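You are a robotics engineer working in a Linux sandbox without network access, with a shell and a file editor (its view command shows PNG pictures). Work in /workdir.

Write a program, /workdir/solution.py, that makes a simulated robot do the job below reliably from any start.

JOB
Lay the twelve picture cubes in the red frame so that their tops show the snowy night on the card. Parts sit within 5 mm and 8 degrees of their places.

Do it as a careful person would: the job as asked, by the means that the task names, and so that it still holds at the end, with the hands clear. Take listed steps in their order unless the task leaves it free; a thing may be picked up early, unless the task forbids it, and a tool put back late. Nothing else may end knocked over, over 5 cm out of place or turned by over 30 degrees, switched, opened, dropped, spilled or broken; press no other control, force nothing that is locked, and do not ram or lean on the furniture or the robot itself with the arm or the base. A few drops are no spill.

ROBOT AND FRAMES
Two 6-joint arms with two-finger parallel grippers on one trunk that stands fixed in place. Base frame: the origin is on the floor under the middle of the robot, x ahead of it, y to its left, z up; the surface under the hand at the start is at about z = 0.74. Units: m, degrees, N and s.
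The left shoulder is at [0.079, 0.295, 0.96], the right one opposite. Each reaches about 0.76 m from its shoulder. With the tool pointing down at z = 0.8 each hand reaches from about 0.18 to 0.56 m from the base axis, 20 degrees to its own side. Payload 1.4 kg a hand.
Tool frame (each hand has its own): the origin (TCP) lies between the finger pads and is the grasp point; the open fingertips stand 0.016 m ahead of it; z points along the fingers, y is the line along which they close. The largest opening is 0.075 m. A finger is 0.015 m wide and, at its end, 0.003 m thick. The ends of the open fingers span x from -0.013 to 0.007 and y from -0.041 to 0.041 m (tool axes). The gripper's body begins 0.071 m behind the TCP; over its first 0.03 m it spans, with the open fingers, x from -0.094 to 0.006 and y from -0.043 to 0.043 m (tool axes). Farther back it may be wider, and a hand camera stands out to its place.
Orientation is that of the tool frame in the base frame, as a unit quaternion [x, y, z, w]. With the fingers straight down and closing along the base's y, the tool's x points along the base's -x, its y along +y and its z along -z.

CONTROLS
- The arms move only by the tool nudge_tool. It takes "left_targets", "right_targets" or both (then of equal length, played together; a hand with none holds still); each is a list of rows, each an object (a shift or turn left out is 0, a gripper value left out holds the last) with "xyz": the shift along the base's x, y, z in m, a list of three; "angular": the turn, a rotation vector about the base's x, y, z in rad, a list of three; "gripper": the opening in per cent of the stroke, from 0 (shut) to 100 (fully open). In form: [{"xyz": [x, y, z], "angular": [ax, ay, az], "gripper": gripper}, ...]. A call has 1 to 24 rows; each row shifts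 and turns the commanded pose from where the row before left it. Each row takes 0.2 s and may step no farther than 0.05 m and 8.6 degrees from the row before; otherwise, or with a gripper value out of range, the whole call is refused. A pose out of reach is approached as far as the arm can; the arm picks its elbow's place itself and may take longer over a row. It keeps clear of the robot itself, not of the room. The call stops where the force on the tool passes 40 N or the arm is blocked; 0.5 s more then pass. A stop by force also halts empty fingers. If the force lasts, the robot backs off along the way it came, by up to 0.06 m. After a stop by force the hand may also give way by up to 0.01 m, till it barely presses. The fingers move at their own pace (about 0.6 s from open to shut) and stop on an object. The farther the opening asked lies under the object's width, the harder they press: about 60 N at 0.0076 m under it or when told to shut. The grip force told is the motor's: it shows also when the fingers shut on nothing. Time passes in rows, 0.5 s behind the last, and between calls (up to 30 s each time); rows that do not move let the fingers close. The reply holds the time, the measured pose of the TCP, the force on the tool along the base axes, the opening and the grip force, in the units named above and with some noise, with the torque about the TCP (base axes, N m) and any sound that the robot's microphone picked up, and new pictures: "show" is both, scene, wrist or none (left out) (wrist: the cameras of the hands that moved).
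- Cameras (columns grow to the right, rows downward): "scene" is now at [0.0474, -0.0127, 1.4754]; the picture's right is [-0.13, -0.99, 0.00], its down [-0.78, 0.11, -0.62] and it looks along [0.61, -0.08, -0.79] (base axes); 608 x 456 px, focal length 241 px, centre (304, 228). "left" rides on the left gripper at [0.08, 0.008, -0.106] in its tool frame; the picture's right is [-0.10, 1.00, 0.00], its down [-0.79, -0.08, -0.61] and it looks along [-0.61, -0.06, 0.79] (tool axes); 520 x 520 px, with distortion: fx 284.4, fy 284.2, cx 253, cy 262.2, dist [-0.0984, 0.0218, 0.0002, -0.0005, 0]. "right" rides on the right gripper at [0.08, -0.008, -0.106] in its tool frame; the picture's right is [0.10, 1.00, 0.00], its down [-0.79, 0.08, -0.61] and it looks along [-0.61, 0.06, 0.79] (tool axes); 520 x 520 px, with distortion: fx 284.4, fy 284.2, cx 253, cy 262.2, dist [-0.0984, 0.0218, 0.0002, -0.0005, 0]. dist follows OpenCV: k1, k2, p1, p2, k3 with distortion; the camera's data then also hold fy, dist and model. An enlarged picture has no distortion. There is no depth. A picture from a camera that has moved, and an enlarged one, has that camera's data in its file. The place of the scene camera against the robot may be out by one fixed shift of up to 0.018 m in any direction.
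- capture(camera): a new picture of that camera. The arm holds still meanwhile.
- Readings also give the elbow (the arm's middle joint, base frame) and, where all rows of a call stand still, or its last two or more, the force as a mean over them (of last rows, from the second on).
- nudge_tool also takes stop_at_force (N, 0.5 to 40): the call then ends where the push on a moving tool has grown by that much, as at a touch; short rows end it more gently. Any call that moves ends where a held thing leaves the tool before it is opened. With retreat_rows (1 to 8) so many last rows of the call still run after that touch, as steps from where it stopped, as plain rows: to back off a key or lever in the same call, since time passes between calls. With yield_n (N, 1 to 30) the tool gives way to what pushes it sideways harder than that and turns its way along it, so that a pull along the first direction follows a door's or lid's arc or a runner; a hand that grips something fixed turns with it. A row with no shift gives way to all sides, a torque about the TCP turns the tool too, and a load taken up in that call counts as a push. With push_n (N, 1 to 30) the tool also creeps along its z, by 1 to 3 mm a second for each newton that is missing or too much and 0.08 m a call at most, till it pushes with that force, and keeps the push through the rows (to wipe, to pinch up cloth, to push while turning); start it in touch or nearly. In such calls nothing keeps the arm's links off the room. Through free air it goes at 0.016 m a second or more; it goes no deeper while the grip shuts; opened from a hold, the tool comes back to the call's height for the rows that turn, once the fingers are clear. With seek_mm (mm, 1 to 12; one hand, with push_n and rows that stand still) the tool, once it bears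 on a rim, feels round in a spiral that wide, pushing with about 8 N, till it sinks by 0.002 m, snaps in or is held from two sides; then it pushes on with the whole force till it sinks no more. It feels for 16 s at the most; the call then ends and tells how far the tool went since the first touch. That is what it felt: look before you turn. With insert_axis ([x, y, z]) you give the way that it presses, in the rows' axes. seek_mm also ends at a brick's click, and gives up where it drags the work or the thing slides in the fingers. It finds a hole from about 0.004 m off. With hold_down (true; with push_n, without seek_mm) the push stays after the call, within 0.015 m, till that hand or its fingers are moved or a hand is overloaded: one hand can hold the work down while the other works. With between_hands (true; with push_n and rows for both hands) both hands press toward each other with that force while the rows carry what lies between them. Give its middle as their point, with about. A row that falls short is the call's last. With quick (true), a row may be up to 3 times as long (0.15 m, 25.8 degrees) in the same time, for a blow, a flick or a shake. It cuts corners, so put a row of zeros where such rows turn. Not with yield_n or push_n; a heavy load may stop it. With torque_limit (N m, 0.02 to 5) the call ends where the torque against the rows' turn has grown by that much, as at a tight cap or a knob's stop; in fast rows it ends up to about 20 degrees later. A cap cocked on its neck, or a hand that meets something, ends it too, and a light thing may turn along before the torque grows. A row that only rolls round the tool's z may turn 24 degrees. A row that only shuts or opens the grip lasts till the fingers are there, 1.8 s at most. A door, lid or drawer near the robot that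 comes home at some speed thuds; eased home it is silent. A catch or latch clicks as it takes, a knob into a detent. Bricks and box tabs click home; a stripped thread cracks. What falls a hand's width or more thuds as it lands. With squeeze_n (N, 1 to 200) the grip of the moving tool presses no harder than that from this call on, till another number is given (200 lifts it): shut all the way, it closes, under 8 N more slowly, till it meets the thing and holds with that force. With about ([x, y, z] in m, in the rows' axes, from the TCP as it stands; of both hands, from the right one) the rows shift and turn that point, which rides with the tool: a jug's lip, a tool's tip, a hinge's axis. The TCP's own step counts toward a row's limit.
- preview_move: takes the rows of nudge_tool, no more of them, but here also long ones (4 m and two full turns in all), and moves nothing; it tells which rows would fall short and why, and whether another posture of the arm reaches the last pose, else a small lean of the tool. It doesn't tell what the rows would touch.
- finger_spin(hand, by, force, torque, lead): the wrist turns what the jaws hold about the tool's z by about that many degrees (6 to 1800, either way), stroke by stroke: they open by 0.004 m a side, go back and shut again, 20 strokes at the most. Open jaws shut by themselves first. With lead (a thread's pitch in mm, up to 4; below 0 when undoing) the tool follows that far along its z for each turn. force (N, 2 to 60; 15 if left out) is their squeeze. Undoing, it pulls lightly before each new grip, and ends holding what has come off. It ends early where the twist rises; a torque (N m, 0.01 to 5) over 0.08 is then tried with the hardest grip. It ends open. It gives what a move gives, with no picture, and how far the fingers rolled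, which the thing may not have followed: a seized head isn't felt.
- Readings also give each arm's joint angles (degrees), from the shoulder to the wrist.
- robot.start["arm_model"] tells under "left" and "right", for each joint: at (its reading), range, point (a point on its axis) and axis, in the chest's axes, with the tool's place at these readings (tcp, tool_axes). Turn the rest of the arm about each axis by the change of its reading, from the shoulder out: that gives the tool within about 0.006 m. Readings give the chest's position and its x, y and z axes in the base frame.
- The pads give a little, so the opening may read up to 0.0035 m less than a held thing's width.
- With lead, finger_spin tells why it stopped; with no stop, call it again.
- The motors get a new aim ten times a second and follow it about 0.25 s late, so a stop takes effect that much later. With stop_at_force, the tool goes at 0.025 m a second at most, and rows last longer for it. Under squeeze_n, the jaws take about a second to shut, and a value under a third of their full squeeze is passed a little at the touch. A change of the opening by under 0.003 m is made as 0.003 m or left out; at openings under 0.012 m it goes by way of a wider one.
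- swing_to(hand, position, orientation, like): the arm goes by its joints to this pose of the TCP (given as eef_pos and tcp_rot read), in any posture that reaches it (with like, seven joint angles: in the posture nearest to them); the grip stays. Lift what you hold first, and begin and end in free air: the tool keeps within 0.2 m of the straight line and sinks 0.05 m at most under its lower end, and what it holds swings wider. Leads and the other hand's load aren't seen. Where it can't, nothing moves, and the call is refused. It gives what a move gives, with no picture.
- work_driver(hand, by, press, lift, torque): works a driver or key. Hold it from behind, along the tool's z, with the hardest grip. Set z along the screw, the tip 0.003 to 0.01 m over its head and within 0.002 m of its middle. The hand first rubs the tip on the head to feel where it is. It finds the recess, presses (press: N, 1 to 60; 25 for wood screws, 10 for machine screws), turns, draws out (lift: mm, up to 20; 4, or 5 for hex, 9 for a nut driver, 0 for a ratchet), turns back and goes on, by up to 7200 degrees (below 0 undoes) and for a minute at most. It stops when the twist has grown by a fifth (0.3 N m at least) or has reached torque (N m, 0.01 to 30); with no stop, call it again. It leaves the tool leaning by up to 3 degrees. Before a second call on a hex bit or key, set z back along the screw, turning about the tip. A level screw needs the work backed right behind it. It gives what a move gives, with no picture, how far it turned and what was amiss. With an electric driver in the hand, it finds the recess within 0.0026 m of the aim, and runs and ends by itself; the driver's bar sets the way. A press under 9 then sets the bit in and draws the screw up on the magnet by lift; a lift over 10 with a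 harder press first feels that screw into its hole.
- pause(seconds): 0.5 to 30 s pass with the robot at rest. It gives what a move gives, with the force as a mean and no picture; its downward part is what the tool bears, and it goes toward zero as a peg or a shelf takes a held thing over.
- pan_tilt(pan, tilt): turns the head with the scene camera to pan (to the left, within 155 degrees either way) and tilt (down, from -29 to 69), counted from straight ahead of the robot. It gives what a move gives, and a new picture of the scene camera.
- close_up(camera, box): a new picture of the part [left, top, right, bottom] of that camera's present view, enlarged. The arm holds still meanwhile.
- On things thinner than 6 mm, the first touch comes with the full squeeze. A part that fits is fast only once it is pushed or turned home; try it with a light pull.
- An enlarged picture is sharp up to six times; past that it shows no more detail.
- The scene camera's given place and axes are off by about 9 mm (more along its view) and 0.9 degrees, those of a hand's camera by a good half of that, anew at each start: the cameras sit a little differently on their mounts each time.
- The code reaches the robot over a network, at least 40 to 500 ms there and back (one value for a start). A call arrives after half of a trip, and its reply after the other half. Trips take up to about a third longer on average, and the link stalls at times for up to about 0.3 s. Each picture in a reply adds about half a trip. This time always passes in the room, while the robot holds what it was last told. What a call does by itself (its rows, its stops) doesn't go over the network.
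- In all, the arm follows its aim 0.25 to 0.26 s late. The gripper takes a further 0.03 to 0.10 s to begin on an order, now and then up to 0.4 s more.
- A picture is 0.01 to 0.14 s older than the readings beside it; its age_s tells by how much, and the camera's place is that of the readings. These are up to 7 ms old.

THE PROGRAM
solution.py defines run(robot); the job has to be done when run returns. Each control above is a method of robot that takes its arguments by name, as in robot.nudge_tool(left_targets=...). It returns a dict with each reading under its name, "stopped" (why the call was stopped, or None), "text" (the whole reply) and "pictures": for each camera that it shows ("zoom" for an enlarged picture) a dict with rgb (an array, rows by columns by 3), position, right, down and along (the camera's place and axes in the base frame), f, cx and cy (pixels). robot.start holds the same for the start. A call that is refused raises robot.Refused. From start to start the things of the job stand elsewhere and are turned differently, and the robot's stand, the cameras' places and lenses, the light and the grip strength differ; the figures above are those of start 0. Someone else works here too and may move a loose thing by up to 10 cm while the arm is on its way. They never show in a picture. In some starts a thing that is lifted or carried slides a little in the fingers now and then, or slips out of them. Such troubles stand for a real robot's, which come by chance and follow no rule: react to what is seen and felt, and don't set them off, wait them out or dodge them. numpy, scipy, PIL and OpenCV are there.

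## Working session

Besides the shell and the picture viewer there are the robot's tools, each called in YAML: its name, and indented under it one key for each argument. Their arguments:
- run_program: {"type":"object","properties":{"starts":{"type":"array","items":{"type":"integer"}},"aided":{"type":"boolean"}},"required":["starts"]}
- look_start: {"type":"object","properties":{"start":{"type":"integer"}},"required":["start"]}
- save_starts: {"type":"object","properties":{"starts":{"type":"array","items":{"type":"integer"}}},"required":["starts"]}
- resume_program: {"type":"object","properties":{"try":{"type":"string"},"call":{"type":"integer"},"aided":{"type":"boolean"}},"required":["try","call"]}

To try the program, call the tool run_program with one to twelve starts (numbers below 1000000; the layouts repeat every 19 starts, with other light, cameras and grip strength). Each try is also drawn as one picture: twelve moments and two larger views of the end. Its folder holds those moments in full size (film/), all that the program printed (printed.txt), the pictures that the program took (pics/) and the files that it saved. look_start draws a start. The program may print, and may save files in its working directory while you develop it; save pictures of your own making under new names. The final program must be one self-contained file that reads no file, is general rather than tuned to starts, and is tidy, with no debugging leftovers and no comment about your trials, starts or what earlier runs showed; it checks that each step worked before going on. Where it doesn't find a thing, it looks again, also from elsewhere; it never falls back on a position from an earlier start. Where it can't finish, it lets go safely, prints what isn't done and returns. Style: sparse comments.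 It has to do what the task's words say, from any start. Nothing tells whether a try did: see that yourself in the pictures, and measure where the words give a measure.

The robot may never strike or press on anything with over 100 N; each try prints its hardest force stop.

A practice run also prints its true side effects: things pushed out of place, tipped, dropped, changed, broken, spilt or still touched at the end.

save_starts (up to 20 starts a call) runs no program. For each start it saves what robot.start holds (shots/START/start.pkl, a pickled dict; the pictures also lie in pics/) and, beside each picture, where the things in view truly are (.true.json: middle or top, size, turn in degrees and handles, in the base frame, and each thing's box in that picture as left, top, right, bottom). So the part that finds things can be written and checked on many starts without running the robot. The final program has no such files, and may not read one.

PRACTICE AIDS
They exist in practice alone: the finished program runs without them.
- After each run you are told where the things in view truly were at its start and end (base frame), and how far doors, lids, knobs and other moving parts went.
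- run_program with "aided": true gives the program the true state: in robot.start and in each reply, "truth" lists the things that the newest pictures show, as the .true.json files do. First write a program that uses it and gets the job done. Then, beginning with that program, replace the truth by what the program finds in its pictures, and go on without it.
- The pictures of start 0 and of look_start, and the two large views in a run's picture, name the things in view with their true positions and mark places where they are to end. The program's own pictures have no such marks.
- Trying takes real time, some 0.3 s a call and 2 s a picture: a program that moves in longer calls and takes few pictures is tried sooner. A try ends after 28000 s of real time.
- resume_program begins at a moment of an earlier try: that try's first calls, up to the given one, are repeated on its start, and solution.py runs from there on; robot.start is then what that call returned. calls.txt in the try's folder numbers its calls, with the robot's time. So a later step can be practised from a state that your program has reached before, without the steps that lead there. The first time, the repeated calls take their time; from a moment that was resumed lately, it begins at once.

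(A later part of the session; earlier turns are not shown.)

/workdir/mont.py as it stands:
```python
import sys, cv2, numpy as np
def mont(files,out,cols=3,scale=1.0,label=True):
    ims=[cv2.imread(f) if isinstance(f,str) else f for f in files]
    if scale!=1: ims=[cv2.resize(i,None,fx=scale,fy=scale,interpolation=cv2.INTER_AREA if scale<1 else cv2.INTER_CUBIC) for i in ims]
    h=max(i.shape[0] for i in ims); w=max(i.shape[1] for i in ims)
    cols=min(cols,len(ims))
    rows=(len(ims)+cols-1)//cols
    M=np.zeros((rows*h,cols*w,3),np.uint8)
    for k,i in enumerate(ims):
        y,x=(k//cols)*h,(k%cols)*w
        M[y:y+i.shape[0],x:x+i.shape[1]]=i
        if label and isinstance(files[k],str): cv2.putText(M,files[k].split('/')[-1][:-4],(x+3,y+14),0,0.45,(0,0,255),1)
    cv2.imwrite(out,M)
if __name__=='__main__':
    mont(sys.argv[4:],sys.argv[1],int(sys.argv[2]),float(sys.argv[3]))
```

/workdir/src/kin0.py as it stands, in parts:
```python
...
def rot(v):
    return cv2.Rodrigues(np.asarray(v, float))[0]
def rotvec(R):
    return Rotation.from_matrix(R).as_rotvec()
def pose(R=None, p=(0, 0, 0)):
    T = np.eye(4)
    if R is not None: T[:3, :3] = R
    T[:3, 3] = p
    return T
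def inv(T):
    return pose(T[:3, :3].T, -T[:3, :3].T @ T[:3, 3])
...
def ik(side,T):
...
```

```bash
cd /workdir; ls runs; ls runs/004*; cat runs/004*/printed.txt
```

```text
002_start1
003_start0
004_start0
004_start1
runs/004_start0:
calls.txt
film
film.png
log.pkl
pics
printed.txt
solution.py

runs/004_start1:
calls.txt
film
film.png
log.pkl
pics
printed.txt
solution.py
park (array([ 1. ,  0.7, -0.6]), array([0.23, 0.7 , 0.28])) 1.332050085067749 2.1
park (array([ 3.4, -3.2,  0.3]), array([-0.58,  0.09,  0.7 ])) 2.3196847438812256 3.8
right 1 [ 46.  31.  91.  49. 113.  46.] (array([-3.4, -2.3,  2.6]), array([0.29, 0.76, 0.07])) 5.370294809341431 7.8 [-0.8, -2.6, -0.3]
right 2 [ 37.  39.  76.  61.  91. -20.] (array([-1. ,  0.8,  2.9]), array([ 0.16, -0.84,  0.08])) 7.6162428855896 10.3 [0.0, 0.3, 0.3]
right 3 [32. 55. 53. 79. 90. 46.] (array([-0. ,  2.7,  3.3]), array([ 0.01, -0.42,  0.57])) 9.35442852973938 12.9 [-4.8, -3.2, -1.1]
right 4 [32. 39. 81. 51. 86. 15.] (array([-0.9, -0.1, -5.3]), array([-0.8,  0.7, -0.2])) 10.715281248092651 14.8 [3.3, 2.6, 0.6]
right 5 [ 49.  20. 107.  35. 115.  49.] (array([ 0.1, -0.6, -2.5]), array([-0.44,  0.83,  0.22])) 12.204986810684204 16.6 [1.8, 1.8, -0.1]
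right 6 [ 55.  27.  96.  50. 107. -32.] (array([ 1.1, -1.8,  2.1]), array([ 0.38, -0.77, -0.5 ])) 14.195662021636963 19.8 [-1.1, -3.7, -1.0]
right 7 [ 62.  42.  83.  60. 122. -63.] (array([-0.7, -1.1,  1.3]), array([ 1.04,  0.23, -0.58])) 15.827972888946533 21.8 [-1.4, -3.2, 0.8]
right 8 [ 36.  20. 107.  35. 100.  68.] (array([-0.3, -1. , -4.5]), array([-1.07,  0.32,  0.46])) 18.84570074081421 27.0 [0.6, -0.3, -0.2]
right 9 [ 38.  18. 104.  47.  89.  29.] (array([ 1. , -3.4, -6.5]), array([-0.66, -0.02, -0.69])) 20.243850469589233 29.0 [0.5, 0.8, -2.1]
right 10 [ 41.  53.  53.  78.  90. -36.] (array([-0.4,  0. ,  2.9]), array([ 0.76, -0.22, -0.7 ])) 22.348931074142456 31.6 [0.2, 0.8, 0.6]
right 11 [35. 28. 91. 52. 86. 15.] (array([-0.2, -0.7, -3.8]), array([-0.92,  0.15,  0.54])) 24.11168670654297 34.1 [2.1, 1.9, 1.1]
right 12 [ 18.  15. 112.  39.  74.  36.] (array([ 0.4, -1.1, -3.2]), array([-0.97,  0.55,  0.65])) 25.527239561080933 35.9 [1.7, 0.9, 0.6]
right 13 [22. 46. 68. 69. 72. -3.] (array([ 1.6, -2.2,  2.6]), array([-0.43, -0.38, -0.34])) 27.279650449752808 37.9 [-3.9, -2.0, -0.8]
right 14 [ 38.  56.  53.  77. 100. -21.] (array([-0.3,  0.2,  2.9]), array([ 0.73, -0.34, -0.37])) 28.86695623397827 40.0 [-2.4, -1.9, -0.8]
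base (array([-1.1,  0. , -5.5]), array([-1.26,  0.69,  0.46]))
zero (array([-1.2, -0.2, -5.4]), array([-1.26,  0.69,  0.46]))
zero (array([-1.2, -0.2, -5.4]), array([-1.26,  0.69,  0.46]))
zero (array([-1.2, -0.3, -5.4]), array([-1.26,  0.69,  0.46]))
0 1 [ 0.4 -0.7  0.1] (array([-1.8, -1. , -5.3]), array([-1.26,  0.69,  0.34])) [1.7, 2.0, -0.7]
0 1 [-0.1 -0.6 -0.2] (array([-2.9, -1.6, -5.5]), array([-1.26,  0.8 ,  0.34])) [-1.2, -1.7, -0.5]
0 1 [0.1 0.2 0.2] (array([-3.8, -1.4, -5.3]), array([-1.26,  0.8 ,  0.34])) [-1.5, 0.0, -0.6]
0 1 [1.2 0.1 0.6] (array([-3.6, -1.3, -4.7]), array([-1.15,  0.57,  0.34])) [-1.9, -0.4, -0.6]
0 1 [ 1.7 -0.2  1.1] (array([-2.9, -1.5, -3.6]), array([-1.03,  0.46,  0.23])) [-0.9, -0.5, -1.0]
0 1 [2.1 1.1 1.6] (array([-1.8, -0.4, -2. ]), array([-0.8 ,  0.  ,  0.23])) [-3.8, -1.5, -0.7]
0 -1 [0.2 0.1 0.1] (array([-0.6, -0.3, -1.9]), array([-0.69, -0.11,  0.23])) [-1.9, -1.0, 0.0]
0 -1 [0.1 0.3 0.1] (array([ 0.5,  0. , -1.8]), array([-0.69, -0.11,  0.23])) [0.2, 0.2, 0.0]
0 -1 [-0.2  0.5  0.2] (array([ 1.3,  0.5, -1.6]), array([-0.69, -0.11,  0.23])) [2.1, 0.6, 0.2]
0 -1 [-0.5 -0.3 -0.5] (array([ 1.8,  0.2, -2.1]), array([-0.69,  0.  ,  0.23])) [1.8, 0.7, 0.3]
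0 -1 [-1.7 -0.8 -1.4] (array([ 1.1, -0.6, -3.5]), array([-0.92,  0.23,  0.23])) [1.7, 1.9, -0.5]
0 -1 [-2.1 -1.4 -2.2] (array([ 0. , -2. , -5.7]), array([-1.15,  0.69,  0.23])) [2.6, 1.9, 0.3]
1 1 [-0.8  0.3 -0.3] (array([-0.8, -2.7, -6. ]), array([-1.15,  0.69,  0.34])) [0.0, 0.5, -0.6]
1 1 [-0.3  1.2  0.3] (array([-1.1, -2.5, -5.7]), array([-1.15,  0.69,  0.34])) [2.1, 1.3, -0.1]
1 1 [ 0.  -0.1  0.1] (array([-1.1, -3.6, -5.6]), array([-1.15,  0.69,  0.23])) [-0.3, -0.5, -0.8]
1 1 [0.1 0.6 0.1] (array([-1. , -4. , -5.5]), array([-1.15,  0.57,  0.11])) [-0.1, -0.3, -0.8]
1 1 [-0.1  0.9  0.1] (array([-1.1, -4.1, -5.4]), array([-1.15,  0.57,  0.11])) [-0.8, -1.1, -1.3]
1 1 [1.8 2.  2.1] (array([ 0.7, -3.1, -3.3]), array([-0.8 ,  0.23,  0.11])) [-0.5, -1.5, -1.8]
1 -1 [0.2 0.1 0.1] (array([ 0.9, -2. , -3.2]), array([-0.8 ,  0.11,  0.11])) [-0.4, -0.4, -1.8]
1 -1 [ 0.3 -0.2  0.3] (array([ 1.2, -1.2, -2.9]), array([-0.8 ,  0.11,  0.11])) [1.3, 0.8, -0.5]
1 -1 [ 0.3 -0.6 -0.2] (array([ 1.5, -0.8, -3.1]), array([-0.8 ,  0.11, -0.  ])) [2.7, 1.7, -0.2]
1 -1 [-1.3 -1.3 -1.1] (array([ 0.2, -1.1, -4.2]), array([-0.92,  0.46, -0.11])) [3.0, 2.8, 0.7]
1 -1 [ 0.1 -0.9 -0.2] (array([ 0.3, -1. , -4.4]), array([-1.03,  0.46, -0.11])) [0.5, 0.7, -0.8]
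1 -1 [-1.  -0.7 -1.2] (array([-0.7, -0.7, -5.6]), array([-1.15,  0.57, -0.23])) [1.5, 1.3, -0.2]
2 1 [-0.2 -0.3  0.4] (array([-0.9, -1. , -6.2]), array([-1.15,  0.57, -0.23])) [1.8, 1.6, -0.8]
2 1 [-0.1  0.   0.1] (array([-1. , -1. , -7.1]), array([-1.15,  0.69, -0.23])) [1.0, 1.0, -0.6]
2 1 [0.  0.  0.4] (array([-1. , -1. , -7.7]), array([-1.15,  0.69, -0.23])) [1.8, 1.6, -0.6]
2 1 [0.  0.3 2.2] (array([-1. , -0.7, -6.5]), array([-1.03,  0.46, -0.11])) [-1.6, -0.7, -0.5]
2 1 [ 0.1 -0.1  0.2] (array([-0.9, -0.8, -7.3]), array([-1.03,  0.46, -0.23])) [-0.2, 0.7, 0.8]
2 1 [-0.7  0.   0.2] (array([-1.6, -0.8, -8.1]), array([-1.15,  0.57, -0.11])) [-2.3, -1.1, -0.4]
2 -1 [0.4 0.2 0.1] (array([-1.2, -0.6, -7. ]), array([-1.15,  0.57, -0.11])) [-0.2, 0.6, 0.8]
2 -1 [ 0.1 -0.1  0.1] (array([-1.1, -0.7, -5.9]), array([-1.15,  0.57, -0.11])) [0.2, 0.4, 0.4]
2 -1 [0.1 0.  0. ] (array([-1. , -0.7, -4.9]), array([-1.03,  0.46, -0.11])) [-0.3, 0.6, 0.0]
2 -1 [-0.2  0.5  0.1] (array([-1.2, -0.2, -3.8]), array([-1.03,  0.46, -0.11])) [2.9, 1.9, 0.4]
2 -1 [ 0.6 -0.6 -0.1] (array([-0.6, -0.8, -2.9]), array([-1.03,  0.46, -0.23])) [1.9, 1.3, -0.5]
2 -1 [-0.5  0.5 -1.1] (array([-1.1, -0.3, -3. ]), array([-1.03,  0.46, -0.11])) [-0.2, -0.2, -0.2]
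left 1 [ 55.  42.  72.  55. 103. -67.] (array([-1.8,  2.5,  2.7]), array([-0.23,  0.39,  0.54])) 75.05345129966736 90.5 [-1.4, 2.2, 0.2]
left 2 [42. 45. 65. 65. 96. 43.] (array([0.2, 0.6, 3.1]), array([ 0.15, -0.36, -0.62])) 77.9141595363617 94.5 [-3.0, 3.6, -0.3]
left 3 [ 55.  36.  81.  49. 101.  16.] (array([-0.8,  0.9, -6.3]), array([0.24, 1.13, 0.59])) 79.52296948432922 96.4 [1.6, -2.2, -0.1]
left 4 [36. 60. 39. 74. 80. 29.] (array([2.3, 0.3, 3.1]), array([ 0.01, -1.1 , -0.28])) 81.26939034461975 98.2 [-6.4, 4.3, -1.4]
left 5 [ 45.  24. 106.  23.  77. -37.] (array([ 2.2,  3. , -3.4]), array([0.87, 0.4 , 1.29])) 83.33205771446228 101.2 [2.6, -1.3, 0.6]
left 6 [ 50.  12. 123.  14.  97.  68.] (array([ 0.5,  0.9, -4.3]), array([ 0.48,  0.69, -0.1 ])) 86.04808759689331 104.6 [2.5, -0.8, 0.7]
left 7 [38. 34. 84. 50. 76. 23.] (array([-1.2,  1. ,  1.1]), array([-0.03, -0.45,  0.42])) 87.94514846801758 106.8 [-4.1, 2.4, -0.8]
left 8 [ 48.  52.  54.  70. 104.  45.] (array([1.2, 1.8, 3.2]), array([-0.65, -0.01, -0.27])) 89.58661675453186 108.6 [-1.4, 1.5, 0.4]
left 9 [ 44.  23. 112.  12.  98.  81.] (array([ 0.3, -1.6, -4.1]), array([ 1.  ,  0.12, -0.35])) 91.53446841239929 110.8 [2.1, -2.0, 0.2]
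left 10 [ 31.  29. 103.  23.  71.  41.] (array([-1. ,  0.2,  0.3]), array([ 0.12, -0.39,  0.31])) 93.31030869483948 112.6 [-1.8, 0.9, -0.9]
left 11 [40. 57. 49. 69. 82. 44.] (array([0.7, 0. , 1.9]), array([-0.57, -0.33, -0.47])) 94.67946887016296 114.1 [-5.9, 4.3, -1.0]
left 12 [36. 40. 80. 55. 81. 58.] (array([ 1. , -0.1, -5.3]), array([ 0.76,  0.24, -0.58])) 95.95950961112976 115.5 [3.6, -2.6, -0.1]
left 13 [ 61.  27. 112.  14. 113. -57.] (array([-0.7,  1.2, -7.3]), array([0.32, 1.03, 0.63])) 99.28950238227844 120.1 [0.9, 0.0, -0.1]
left 14 [39. 50. 62. 53. 75. 44.] (array([ 0.4, -0.1,  1.7]), array([ 0.25, -0.98, -0.75])) 101.95358943939209 124.3 [-4.9, 3.1, 0.5]
park (array([-0.8,  2.3, -1.5]), array([0.27, 0.59, 0.39])) 1.89705491065979 3.0
park (array([ 1.6, -0.1,  0.3]), array([-0.02,  0.62,  0.59])) 3.103238105773926 5.1
right 1 [ 34.  27. 101.  38. 101.  12.] (array([-1. , -0.4,  1.3]), array([0.41, 0.62, 0.12])) 7.2380781173706055 9.6 [-2.2, -3.0, -1.1]
right 2 [ 39.  44.  70.  66. 100.  11.] (array([ 1.1, -1.5,  3. ]), array([ 0.22, -0.61, -0.3 ])) 8.743722438812256 11.3 [-3.2, -3.1, -1.0]
right 3 [ 21.   9. 127.  20.  65. -57.] (array([-0.4,  0.8, -2.8]), array([-0.95,  0.79, -0.18])) 11.395187377929688 14.5 [2.5, 2.2, 0.0]
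right 4 [27. 39. 81. 49. 83. 31.] (array([ 1. , -0.6,  3.8]), array([ 0.7 , -0.61,  0.23])) 13.816421747207642 18.2 [-1.4, -0.1, -0.4]
right 5 [28. 34. 85. 57. 95. 54.] (array([ 3.4,  0.3, -4.2]), array([0.23, 0.05, 0.16])) 15.477481842041016 20.4 [1.7, 1.0, -1.0]
right 6 [ 38.  44.  72.  68. 112.  81.] (array([-0.3, -1.3,  3.9]), array([ 0.74, -0.15,  0.16])) 17.190784215927124 22.4 [-3.2, -4.2, -0.1]
right 7 [27. 28. 94. 45. 93. 47.] (array([-1.8,  0.7, -4.2]), array([-0.51,  0.64, -0.08])) 18.777111053466797 24.9 [3.1, 1.8, 1.1]
right 8 [ 35.  44.  67.  67.  85. -78.] (array([ 1.3, -3.7,  2.9]), array([ 0.05, -0.67, -0.6 ])) 22.454790353775024 29.7 [-3.2, -2.7, -0.4]
right 9 [ 34.  48.  55.  78. 101.  69.] (array([-0.5,  1.9,  3.6]), array([ 0.91, -0.32,  0.4 ])) 25.218017578125 34.7 [-0.4, 0.3, 0.1]
right 10 [ 25.   0. 139.   8.  88.  31.] (array([ 2.3,  0.7, -1.1]), array([-0.38,  0.26, -0.11])) 27.156559228897095 37.2 [2.4, 1.9, -0.6]
right 11 [ 33.  24. 105.  38.  84. -71.] (array([ 0.4, -2.4,  1.2]), array([ 0.04, -0.68, -0.63])) 30.037112951278687 41.3 [-2.7, -0.6, -0.5]
right 12 [ 26.  13. 122.  25.  78. -56.] (array([-1.3,  1.2, -1.8]), array([-0.72,  0.26,  0.32])) 31.67024564743042 43.1 [3.2, 1.1, -0.7]
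right 13 [19. 38. 78. 62. 87. 39.] (array([-1.7,  2.4,  2.5]), array([ 0.4 , -0.25,  0.91])) 34.426175117492676 47.2 [-4.0, -1.1, -1.4]
right 14 [ 37.  29.  90.  49.  87. -69.] (array([ 0.1, -2.8, -5.4]), array([-0.34,  0.89, -0.77])) 37.14384937286377 51.9 [0.8, 0.1, 0.6]
base (array([-1.6,  0.9,  2.8]), array([ 0.57, -0.23,  0.8 ]))
zero (array([-0.7,  1. ,  3.3]), array([ 0.57, -0.34,  0.8 ]))
zero (array([-0.6,  1. ,  3.3]), array([ 0.57, -0.34,  0.8 ]))
zero (array([-0.5,  1. ,  3.3]), array([ 0.57, -0.34,  0.8 ]))
0 1 [ 0.   0.  -0.5] (array([-1.5,  1. ,  2.8]), array([ 0.57, -0.34,  0.8 ])) [-3.4, -2.5, 0.1]
0 1 [0.9 0.6 0.3] (array([-1.6,  1.6,  3.1]), array([ 0.57, -0.23,  0.8 ])) [-3.2, -2.6, -1.2]
0 1 [1.  0.4 0.3] (array([-1.6,  2. ,  3.4]), array([ 0.57, -0.23,  0.8 ])) [-2.1, -1.5, 0.5]
0 1 [ 1.7  0.3 -1.2] (array([-0.9,  2.3,  2.2]), array([ 0.57, -0.23,  0.69])) [-2.4, -1.0, 0.0]
0 1 [0.8 0.5 0. ] (array([-1.1,  2.8,  2.2]), array([ 0.57, -0.23,  0.69])) [-2.9, -1.4, -0.1]
0 1 [0.7 0.3 0.5] (array([-1.4,  3.1,  2.7]), array([ 0.57, -0.23,  0.69])) [-5.1, -2.4, 0.1]
0 -1 [1.1 0.3 0.8] (array([0.7, 3.4, 3.5]), array([ 0.57, -0.34,  0.69])) [-1.0, -0.8, 0.0]
0 -1 [0.1 0.1 0. ] (array([1.8, 3.5, 3.5]), array([ 0.69, -0.34,  0.69])) [1.6, 0.2, -1.1]
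0 -1 [-2.7 -1.7 -3. ] (array([0.1, 1.8, 0.5]), array([0.34, 0.11, 0.46])) [-0.9, -1.4, 0.4]
0 -1 [-2.5 -0.6 -2.5] (array([-1.4,  1.2, -2. ]), array([0.11, 0.46, 0.57])) [2.3, 1.2, -0.8]
0 -1 [-0.7 -0.3 -0.9] (array([-1.1,  0.9, -2.9]), array([0.11, 0.57, 0.57])) [2.5, 1.8, 0.6]
0 -1 [-1.   0.  -0.7] (array([-1.1,  0.9, -3.6]), array([-0.  ,  0.8 ,  0.46])) [2.2, 1.5, 0.6]
1 1 [-0.3 -0.3 -0.1] (array([-1.4, -0.4, -3.7]), array([-0.11,  0.92,  0.46])) [-1.2, -1.0, 0.4]
1 1 [-0.2  0.7 -0.1] (array([-1.6, -0.7, -3.8]), array([-0.11,  0.92,  0.46])) [0.8, 0.3, 0.9]
1 1 [ 0.3 -0.3  0. ] (array([-1.3, -2. , -3.8]), array([-0.11,  0.92,  0.34])) [1.2, -0.1, 0.3]
1 1 [-0.7  0.9  0.3] (array([-2. , -2.1, -3.5]), array([-0.11,  0.92,  0.34])) [0.5, -1.0, -0.2]
1 1 [0.2 0.8 0.3] (array([-1.8, -2.3, -3.2]), array([-0.  ,  0.8 ,  0.23])) [-2.9, -1.0, -0.5]
1 1 [0.3 0.4 0.3] (array([-1.5, -2.9, -2.9]), array([-0.  ,  0.69,  0.34])) [-1.5, -0.7, -0.7]
1 -1 [0.1 0.1 0.1] (array([-1.4, -1.8, -2.8]), array([-0.  ,  0.69,  0.34])) [-0.8, -0.7, -0.7]
1 -1 [ 0.4 -0.2  0.2] (array([-1. , -1. , -2.6]), array([-0.  ,  0.57,  0.34])) [-0.3, 0.6, -0.6]
1 -1 [ 0.4 -0.3  0. ] (array([-0.6, -0.3, -2.6]), array([0.11, 0.57, 0.23])) [-0.1, 0.5, -0.6]
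1 -1 [-0.1  0.   0.1] (array([-0.7,  0.7, -2.5]), array([0.11, 0.57, 0.23])) [1.4, 0.6, -0.4]
1 -1 [ 0.5 -0.8 -0.1] (array([-0.2,  0.9, -2.6]), array([0.11, 0.57, 0.11])) [2.3, 0.5, 0.4]
1 -1 [-0.1  0.   0. ] (array([-0.3,  1.9, -2.6]), array([0.11, 0.57, 0.11])) [2.5, 0.1, -0.5]
2 1 [-0.4 -0.9  0. ] (array([-0.7,  1. , -3.6]), array([-0.  ,  0.69,  0.11])) [0.4, -0.2, -1.1]
2 1 [ 0.1 -0.2  0.1] (array([-0.6,  0.8, -4.5]), array([-0.  ,  0.69,  0.11])) [-0.1, 0.2, -0.6]
2 1 [0. 0. 0.] (array([-0.6,  0.8, -5.5]), array([-0.  ,  0.69,  0.11])) [1.1, 0.7, -0.3]
2 1 [ 0.  -0.1  0.2] (array([-0.6,  0.7, -6.3]), array([-0.  ,  0.69,  0.11])) [0.7, 1.1, -0.7]
2 1 [-0.1  0.2  0.2] (array([-0.7,  0.9, -7.1]), array([-0.  ,  0.69,  0.11])) [2.1, 1.2, 0.3]
2 1 [-0.7  0.   0.1] (array([-1.4,  0.9, -8. ]), array([-0.11,  0.8 ,  0.11])) [1.7, 1.5, -0.9]
2 -1 [-0.4  1.2 -0.2] (array([-1.8,  2.1, -7.2]), array([-0.  ,  0.8 ,  0.23])) [1.7, 0.8, -0.1]
2 -1 [ 0.6 -1.3  0. ] (array([-1.2,  0.8, -6.2]), array([-0.11,  0.8 ,  0.11])) [0.8, 0.4, -0.3]
2 -1 [ 0.   0.5 -0.1] (array([-1.2,  1.3, -5.3]), array([-0.  ,  0.69,  0.11])) [1.2, 1.1, -0.1]
2 -1 [ 0.  -0.3 -0.2] (array([-1.2,  1. , -4.5]), array([-0.11,  0.69,  0.11])) [-1.5, 0.2, -0.3]
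2 -1 [ 0.2 -0.3  0. ] (array([-1. ,  0.7, -3.5]), array([-0.11,  0.69,  0.11])) [-0.8, -1.0, -0.2]
2 -1 [-0.4  1.4  0.1] (array([-1.4,  2.1, -2.4]), array([-0.  ,  0.57,  0.23])) [2.4, 1.4, 0.9]
left 1 [42. 39. 80. 52. 98. 93.] (array([-2.5,  1.9,  2.7]), array([-0.48,  0.18, -0.27])) 92.22286176681519 120.9 [-0.2, -0.3, 0.9]
left 2 [35. 55. 59. 49. 68. 46.] (array([-1.9, -0.5,  3.4]), array([ 0.23, -0.23,  0.41])) 94.44764137268066 123.6 [0.0, 0.6, 0.1]
left 3 [51. 44. 72. 42. 98. 31.] (array([-0.6, -0.3, -8.2]), array([0.24, 1.31, 0.53])) 96.62023758888245 126.1 [1.6, -0.4, -0.8]
left 4 [42. 29. 96. 34. 84. 95.] (array([-1.2,  0.4, -6. ]), array([ 0.94,  0.04, -0.35])) 98.79456210136414 129.4 [1.4, -1.2, -0.7]
left 5 [35. 36. 88. 34. 76. 51.] (array([-2.5,  1.6,  1.8]), array([ 0.27, -0.2 ,  0.57])) 100.36922287940979 131.7 [-2.3, 1.6, 0.6]
left 6 [33. 57. 51. 67. 61. 38.] (array([-0.6,  0.2,  2.9]), array([ 0.28, -0.56,  0.26])) 101.97305202484131 133.6 [-3.1, 2.7, -0.6]
left 7 [ 38.  21. 111.  23.  68. -99.] (array([ 0.3, -0.3, -3.8]), array([0.16, 1.12, 0.43])) 105.05397534370422 138.8 [2.6, -1.7, -0.7]
left 8 [37. 49. 64. 47. 71. 28.] (array([-1.6, -2.6,  4.6]), array([-0.76, -0.56, -0.48])) 108.01402497291565 143.5 [1.2, -1.0, 0.0]
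left 9 [  37.   47.   63.   62.   68. -107.] (array([ 0. ,  1.4, -8.5]), array([1.1 , 0.58, 0.38])) 110.5120358467102 148.1 [-0.3, 0.9, -1.1]
left 10 [ 54.  42.  69.  56.  92. -84.] (array([ 0.4,  0.3, -6.3]), array([ 0.43,  1.25, -0.48])) 112.01561093330383 150.0 [0.6, -0.4, -0.7]
left 11 [45. 49. 60. 60. 94. 76.] (array([-1.9, -2.1,  4.4]), array([-0.45, -0.27, -0.64])) 115.59572744369507 155.6 [-3.9, 3.6, -1.2]
left 12 [ 52.  50.  62.  49.  95. -48.] (array([2.8, 0.9, 6.4]), array([-0.84,  0.06,  0.43])) 118.52331137657166 160.2 [-2.4, 3.2, 0.2]
left 13 [43. 59. 45. 66. 87. -3.] (array([ 1.5, -0.2,  3.9]), array([-0.32, -0.85, -0.33])) 120.64837980270386 162.8 [-4.8, 4.8, -1.0]
left 14 [ 56.  26. 113.   9.  96. -89.] (array([ 1.2,  0. , -6.3]), array([0.39, 1.22, 0.22])) 123.29040884971619 166.8 [2.3, -2.9, -1.0]
```

```bash
cd /workdir; cat > t3.py <<'E'
import sys;sys.path.insert(0,'src')
from kin0 import *
import pickle
np.set_printoptions(precision=2,suppress=True,linewidth=200)
import matplotlib
E
python3 t3.py 2>&1 | tail -1
cat > t3.py <<'E'
import sys;sys.path.insert(0,'src')
from kin0 import *
import pickle
np.set_printoptions(precision=2,suppress=True,linewidth=200)
def T_of(r,h): return pose(Rotation.from_quat(r[h+'_tcp_rot']).as_matrix(),r[h+'_eef_pos'])
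for run in sys.argv[1:]:
  L=pickle.load(open(f'runs/{run}/log.pkl','rb'))
  for h,s in [('right',-1),('left',1)]:
    cmd=T_of(L[0][2],h);qp=ik(s,cmd);D=[];E=[];Q=[]
    for n,kw,r in L[1:]:
        if h+'_targets' not in kw: continue
        for row in kw[h+'_targets']: cmd=pose(rot(row['angular'])@cmd[:3,:3],cmd[:3,3]+row['xyz'])
        qc=ik(s,cmd);qm=ik(s,T_of(r,h))
        D.append(np.degrees(qc-qp));E.append(np.degrees(qm-qc));Q.append(np.degrees(qm));qp=qc
    D=np.array(D);E=np.array(E);Q=np.array(Q)
    print(run,h)
    for j in range(6):
        p=D[:,j]>2;m=D[:,j]<-2
        print(j,'+',E[p,j],'-',E[m,j])
    if h=='right' and run==sys.argv[1]:
        for k in range(19,44): print(D[k],E[k],Q[k]-Q[k-1])
E
python3 t3.py 004_start0 004_start1; python3 mont.py v/a.png 4 0.75 runs/004_start0/pics/00[4-9]_right.png runs/004_start0/pics/01[0-1]_right.png runs/004_start0/pics/019_right.png runs/004_start0/pics/06[0-2]_left.png
```

```text
ModuleNotFoundError: No module named 'matplotlib'
004_start0 right
0 + [-0.2  -0.23 -0.14 -0.22 -0.18 -0.19 -0.13] - [0.42 0.31 0.41 0.16 0.24 0.15 0.36 0.44]
1 + [-0.81 -0.99  0.   -0.76 -0.82 -0.98 -0.28 -1.03] - [0.69 1.13 0.72 0.87 0.44 0.73 1.05 1.49 0.72]
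2 + [-0.81 -0.66 -0.59 -0.36 -0.25 -0.9  -1.21 -0.68] - [ 0.54  0.93 -0.85  0.72  0.65  0.91  0.97 -0.25  1.03]
3 + [-0.22 -0.7   0.49 -0.62 -0.45 -0.97 -0.65  0.29 -0.67 -0.11] - [0.52 0.54 0.59 0.3  0.19 0.85 0.98]
4 + [-0.78 -0.45 -0.72 -0.4 ] - [0.4  0.35 0.46 0.54 0.6  0.61 0.63 0.68]
5 + [-0.28 -0.18 -0.13 -0.37 -0.5  -0.39 -0.68 -0.09] - [0.19 0.31 0.32 0.36 0.29 0.49 0.19 0.21 0.46]
[-0.07  0.21 -0.37  0.16  0.   -0.07] [ 0.3   1.19 -0.72  0.79  0.68 -0.04] [-0.11 -0.03  0.03 -0.    0.    0.  ]
[-0.07  0.21 -0.37  0.16  0.   -0.07] [ 0.29  0.99 -0.3   0.67  0.62 -0.05] [-0.08  0.01  0.04  0.04 -0.06 -0.08]
[-0.07  0.21 -0.37  0.16  0.   -0.07] [ 0.37  0.82 -0.04  0.59  0.62  0.03] [ 0.01  0.04 -0.11  0.08 -0.    0.01]
[-0.07  0.21 -0.37  0.16  0.   -0.07] [0.38 0.55 0.23 0.32 0.65 0.04] [-0.06 -0.05 -0.1  -0.11  0.03 -0.06]
[-0.07  0.21 -0.38  0.16  0.   -0.07] [0.28 0.43 0.18 0.34 0.62 0.06] [-0.16  0.08 -0.43  0.19 -0.03 -0.05]
[-0.07  0.21 -0.38  0.16  0.   -0.07] [0.35 0.16 0.19 0.09 0.67 0.12] [-0.01 -0.05 -0.37 -0.09  0.06 -0.01]
[ 0.07 -0.21  0.38 -0.16  0.    0.07] [ 0.26  0.25 -0.02  0.04  0.64  0.03] [-0.02 -0.12  0.17 -0.21 -0.03 -0.02]
[ 0.07 -0.21  0.38 -0.16  0.    0.07] [ 0.22  0.52 -0.52  0.27  0.64 -0.01] [ 0.02  0.06 -0.12  0.07 -0.    0.02]
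[ 0.07 -0.21  0.37 -0.16  0.    0.07] [ 0.22  0.75 -0.97  0.5   0.64 -0.01] [ 0.07  0.02 -0.07  0.06 -0.    0.07]
[ 0.07 -0.21  0.37 -0.16  0.    0.07] [ 0.13  0.95 -1.18  0.6   0.58 -0.1 ] [-0.02 -0.01  0.16 -0.05 -0.06 -0.02]
[ 0.07 -0.21  0.37 -0.16  0.    0.07] [ 0.12  1.11 -1.09  0.68  0.64 -0.11] [ 0.06 -0.05  0.45 -0.09  0.07  0.06]
[ 0.07 -0.21  0.37 -0.16  0.    0.07] [ 0.02  1.37 -0.95  0.78  0.59 -0.2 ] [-0.02  0.05  0.51 -0.05 -0.06 -0.02]
[ 0.11  0.14 -0.24  0.1   0.    0.11] [ 0.01  1.14 -0.47  0.53  0.59 -0.33] [ 0.1  -0.1   0.24 -0.14 -0.   -0.02]
[ 0.11  0.14 -0.24  0.1   0.    0.11] [ 0.05  1.09 -0.45  0.56  0.58 -0.28] [ 0.15  0.08 -0.22  0.14 -0.    0.15]
[ 0.11  0.14 -0.24  0.1   0.    0.11] [-0.07  0.92 -0.17  0.46  0.58 -0.3 ] [-0.02 -0.03  0.03 -0.   -0.    0.09]
[ 0.11  0.14 -0.24  0.1   0.    0.11] [-0.11  0.76  0.06  0.29  0.64 -0.22] [ 0.07 -0.02 -0.01 -0.06  0.06  0.18]
[ 0.11  0.14 -0.25  0.11  0.    0.11] [-0.11  0.72  0.11  0.29  0.64 -0.22] [ 0.1  0.1 -0.2  0.1 -0.   0.1]
[ 0.11  0.14 -0.25  0.11  0.    0.11] [-0.17  0.59 -0.23  0.27  0.54 -0.28] [ 0.05  0.02 -0.59  0.1  -0.1   0.05]
[-0.11 -0.14  0.25 -0.11  0.   -0.11] [-0.04  0.68 -0.43  0.29  0.61 -0.15] [ 0.02 -0.06  0.05 -0.09  0.06  0.02]
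[-0.11 -0.14  0.25 -0.11  0.   -0.11] [ 0.02  0.84 -0.77  0.48  0.61 -0.09] [-0.04  0.02 -0.1   0.08  0.   -0.04]
[-0.11 -0.14  0.24 -0.1   0.   -0.11] [ 0.03  0.95 -0.93  0.52  0.61  0.04] [-0.09 -0.02  0.08 -0.06  0.    0.02]
[-0.11 -0.14  0.24 -0.1   0.   -0.11] [ 0.05  1.07 -0.82  0.64  0.51  0.17] [-0.09 -0.02  0.35  0.01 -0.09  0.03]
[-0.11 -0.14  0.24 -0.1   0.   -0.11] [ 0.09  1.18 -0.97  0.73  0.61  0.21] [-0.07 -0.03  0.09 -0.01  0.1  -0.07]
[-0.11 -0.14  0.24 -0.1   0.   -0.11] [ 0.19  1.24 -0.77  0.64  0.64  0.43] [-0.   -0.08  0.44 -0.2   0.03  0.11]
[ 0.   -0.06 -0.13  0.19  0.    0.  ] [ 0.17  1.19 -0.54  0.46  0.64  0.41] [-0.02 -0.11  0.1   0.01  0.   -0.02]
004_start0 left
0 + [-0.13 -0.29 -0.25 -0.28 -0.39 -0.11 -0.19] - [0.39 0.09 0.04 0.08 0.31 0.18 0.12 0.23 0.28]
1 + [-0.68 -0.34 -0.69 -0.89 -1.   -0.51 -0.58 -0.33] - [0.59 0.94 0.74 0.87 1.05 1.28 1.11 0.78]
2 + [-0.38 -0.18 -0.53 -0.35 -0.98 -1.04 -0.42 -0.71] - [ 0.37 -0.14  0.44  1.12  1.06  0.71  0.67  0.03]
3 + [ 0.26 -0.58 -0.72 -0.7  -0.57 -0.62 -0.11 -0.29] - [0.13 0.45 0.17 0.51 0.27 0.65 0.49 0.4 ]
4 + [-0.37 -0.69 -0.38 -0.48 -0.29 -0.47 -0.35] - [0.31 0.61 0.78 0.35 0.52 0.48 0.66]
5 + [-0.56 -0.33 -0.23 -0.63 -0.38 -0.57 -0.51 -0.74] - [0.68 0.5  0.48 0.79 0.45 0.33 0.79 0.52]
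004_start1 right
0 + [-0.26 -0.19 -0.26 -0.3  -0.36 -0.15 -0.39] - [ 0.59  0.52  0.27  0.08  0.53  0.33  0.11 -0.06]
1 + [-0.13 -0.8  -0.86 -1.17 -0.95 -0.86 -0.69 -0.55 -0.84] - [0.65 0.91 0.91 0.73 0.88 0.47 0.85 0.66]
2 + [-0.63 -0.8  -0.45 -0.18 -0.81 -0.26 -0.18 -0.66] - [-0.21  0.6   0.62  1.02  1.01  0.68  0.85  0.33  0.8 ]
3 + [-0.4  -0.57 -0.56 -0.62 -0.66 -0.67 -0.79 -0.12 -0.42 -0.25] - [0.42 0.6  0.78 0.27 0.33 0.34 0.23]
4 + [-0.75 -0.44 -0.25 -0.46 -0.56 -0.31 -0.41] - [0.84 0.22 0.35 0.3  0.44 0.58]
5 + [-0.   -0.21 -0.42 -0.42 -0.52 -0.37  0.02 -0.58 -0.69] - [ 0.45  0.32  0.23  0.04  0.39  0.42 -0.04]
004_start1 left
0 + [-0.17 -0.21 -0.13 -0.35 -0.49 -0.38] - [-0.16  0.27  0.27  0.18  0.15  0.26  0.03  0.05]
1 + [-1.03 -0.91 -0.98 -0.99 -0.87 -0.61 -0.96] - [0.46 1.46 0.7  0.95 1.23 1.21 0.35]
2 + [-0.07 -0.87 -0.04 -0.77 -1.   -0.36 -0.97] - [1.17 0.82 1.1  0.96 0.72 0.18 0.93 0.82]
3 + [-0.48 -0.72  0.27 -0.11 -0.79 -0.71] - [-0.38 -0.2   0.51  0.04  0.59  0.85  0.35  0.8 ]
4 + [-0.55 -0.69 -0.39 -0.33 -0.91 -0.74] - [0.51 0.6  0.6  0.58 0.59 0.29 0.08]
5 + [-0.37 -0.31 -0.12 -0.65 -0.35 -0.37 -0.18] - [0.23 0.6  0.62 0.59 0.41 0.55 0.41 0.13 0.28][ WARN:0@0.052] global loadsave.cpp:275 findDecoder imread_('runs/004_start0/pics/019_right.png'): can't open/read file: check file path/integrity
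[ WARN:0@0.052] global loadsave.cpp:275 findDecoder imread_('runs/004_start0/pics/06[0-2]_left.png'): can't open/read file: check file path/integrity
Traceback (most recent call last):
  File "/workdir/mont.py", line 15, in <module>
    mont(sys.argv[4:],sys.argv[1],int(sys.argv[2]),float(sys.argv[3]))
    ~~~~^^^^^^^^^^^^^^^^^^^^^^^^^^^^^^^^^^^^^^^^^^^^^^^^^^^^^^^^^^^^^^
  File "/workdir/mont.py", line 4, in mont
    if scale!=1: ims=[cv2.resize(i,None,fx=scale,fy=scale,interpolation=cv2.INTER_AREA if scale<1 else cv2.INTER_CUBIC) for i in ims]
                      ~~~~~~~~~~^^^^^^^^^^^^^^^^^^^^^^^^^^^^^^^^^^^^^^^^^^^^^^^^^^^^^^^^^^^^^^^^^^^^^^^^^^^^^^^^^^^^^^^
cv2.error: OpenCV(4.12.0) /io/opencv/modules/imgproc/src/resize.cpp:4208: error: (-215:Assertion failed) !ssize.empty() in function 'resize'
```

View /workdir/v/a.png

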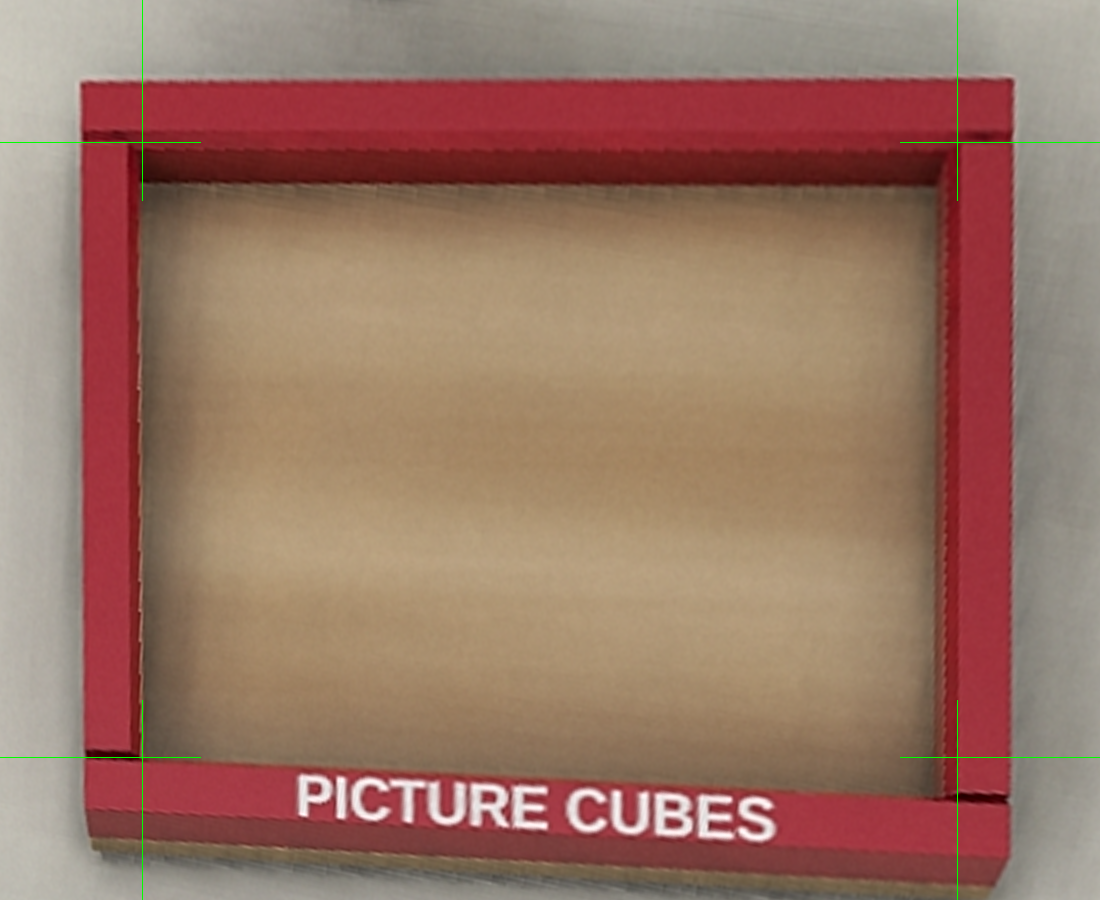

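```bash
cd /workdir; ls runs/004_start0/pics/*.png | xargs -n1 basename | tr '\n' ' '; python3 mont.py v/a.png 4 0.75 $(ls runs/004_start0/pics/*_right.png | sed -n '2,9p;16p') $(ls runs/004_start0/pics/*_left.png | sed -n '2,4p')
cat > t4.py <<'E'
import sys;sys.path.insert(0,'src')
from kin0 import *
import pickle
np.set_printoptions(precision=2,suppress=True,linewidth=200)
def T_of(r,h): return pose(Rotation.from_quat(r[h+'_tcp_rot']).as_matrix(),r[h+'_eef_pos'])
L=pickle.load(open(f'runs/004_start1/log.pkl','rb'))
for n,kw,r in L[42:58]:
    if 'right' in r['pictures']:
        p=r['pictures']['right'];T=T_of(r,'right');C=pose(np.c_[p['right'],p['down'],p['along']],p['position'])
        X=inv(T)@C
        print(T[:3,3]*1000,X[:3,3]*1000,np.degrees(rotvec(X[:3,:3])),r['right_joint angles'],p['age_s'])
E
python3 t4.py
```

```text
000_left.png 000_right.png 000_scene.png 003_scene.png 004_right.png 005_right.png 007_right.png 008_right.png 009_right.png 011_right.png 012_right.png 014_right.png 016_right.png 017_right.png 018_right.png 020_right.png 021_right.png 022_right.png 024_right.png 029_right.png 030_right.png 031_right.png 032_right.png 033_right.png 034_right.png 036_right.png 037_right.png 038_right.png 039_right.png 040_right.png 042_right.png 043_right.png 044_right.png 045_right.png 046_right.png 048_right.png 049_right.png 050_right.png 051_right.png 052_right.png 054_right.png 055_right.png 056_right.png 057_right.png 058_right.png 060_right.png 061_right.png 062_right.png 063_right.png 064_right.png 066_right.png 067_right.png 068_right.png 069_right.png 070_right.png 073_left.png 075_left.png 076_left.png 078_left.png 079_left.png 080_left.png 082_left.png 083_left.png 084_left.png 086_left.png 087_left.png 088_left.png 089_left.png 091_left.png [421.4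 -86.3 849.4] [  79.6    -7.17 -106.32] [-30.55 -27.76  81.  ] [27.7, 47.0, 0.0, 68.3, 65.2, 89.7, 27.5] 0.117
[421.3 -86.3 849.5] [  79.6    -7.17 -106.42] [-30.54 -27.75  80.99] [27.7, 47.0, 0.0, 68.3, 65.2, 89.7, 27.5] 0.102
[421.8 -87.1 849.4] [  79.48   -7.33 -106.33] [-30.56 -27.77  80.98] [27.6, 47.0, 0.0, 68.3, 65.1, 89.7, 27.4] 0.103
[421.7 -87.1 849.4] [  79.38   -7.43 -106.43] [-30.56 -27.78  80.99] [27.6, 47.0, 0.0, 68.3, 65.1, 89.7, 27.4] 0.125
[421.3 -88.  849.4] [  79.49   -7.24 -106.15] [-30.54 -27.71  81.04] [27.5, 47.0, 0.0, 68.4, 65.2, 89.7, 27.4] 0.113
[421.4 -88.2 849.5] [  79.49   -7.14 -106.15] [-30.55 -27.72  81.05] [27.5, 47.0, 0.0, 68.4, 65.2, 89.7, 27.4] 0.128
[421.4 -88.2 849.5] [  79.39   -7.14 -106.16] [-30.56 -27.73  81.06] [27.5, 47.0, 0.0, 68.4, 65.2, 89.7, 27.4] 0.106
[421.4 -88.3 849.7] [  79.49   -7.14 -106.15] [-30.54 -27.73  81.06] [27.5, 47.0, 0.0, 68.4, 65.3, 89.7, 27.4] 0.121
[421.3 -88.1 849.9] [  79.49   -7.24 -106.15] [-30.56 -27.73  81.04] [27.5, 46.9, 0.0, 68.4, 65.3, 89.7, 27.4] 0.126
[420.6 -88.1 850. ] [  79.41   -7.66 -106.28] [-30.61 -27.69  81.04] [27.5, 46.9, 0.0, 68.4, 65.4, 89.7, 27.4] 0.098
[420.2 -86.9 849.8] [  79.53   -7.38 -106.4 ] [-30.6  -27.79  80.98] [27.7, 46.9, 0.0, 68.4, 65.3, 89.7, 27.4] 0.11
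[420.8 -88.2 849.8] [  79.41   -7.26 -106.58] [-30.68 -27.76  81.06] [27.5, 46.9, 0.0, 68.4, 65.4, 89.7, 27.4] 0.128
[420.8 -87.7 849.7] [  79.3    -7.24 -106.76] [-30.57 -27.76  81.01] [27.6, 46.9, 0.0, 68.4, 65.3, 89.7, 27.4] 0.099
[420.8 -88.  849.5] [  79.2    -7.36 -106.84] [-30.61 -27.67  81.07] [27.5, 47.0, 0.0, 68.4, 65.3, 89.7, 27.4] 0.105
[421.  -88.3 849.5] [  79.2    -7.26 -106.84] [-30.61 -27.68  81.1 ] [27.5, 46.9, 0.0, 68.4, 65.3, 89.7, 27.4] 0.1
[420.6 -86.9 849.6] [  79.3    -7.49 -106.21] [-30.56 -27.68  81.01] [27.7, 46.9, 0.0, 68.5, 65.2, 89.7, 27.4] 0.111
```

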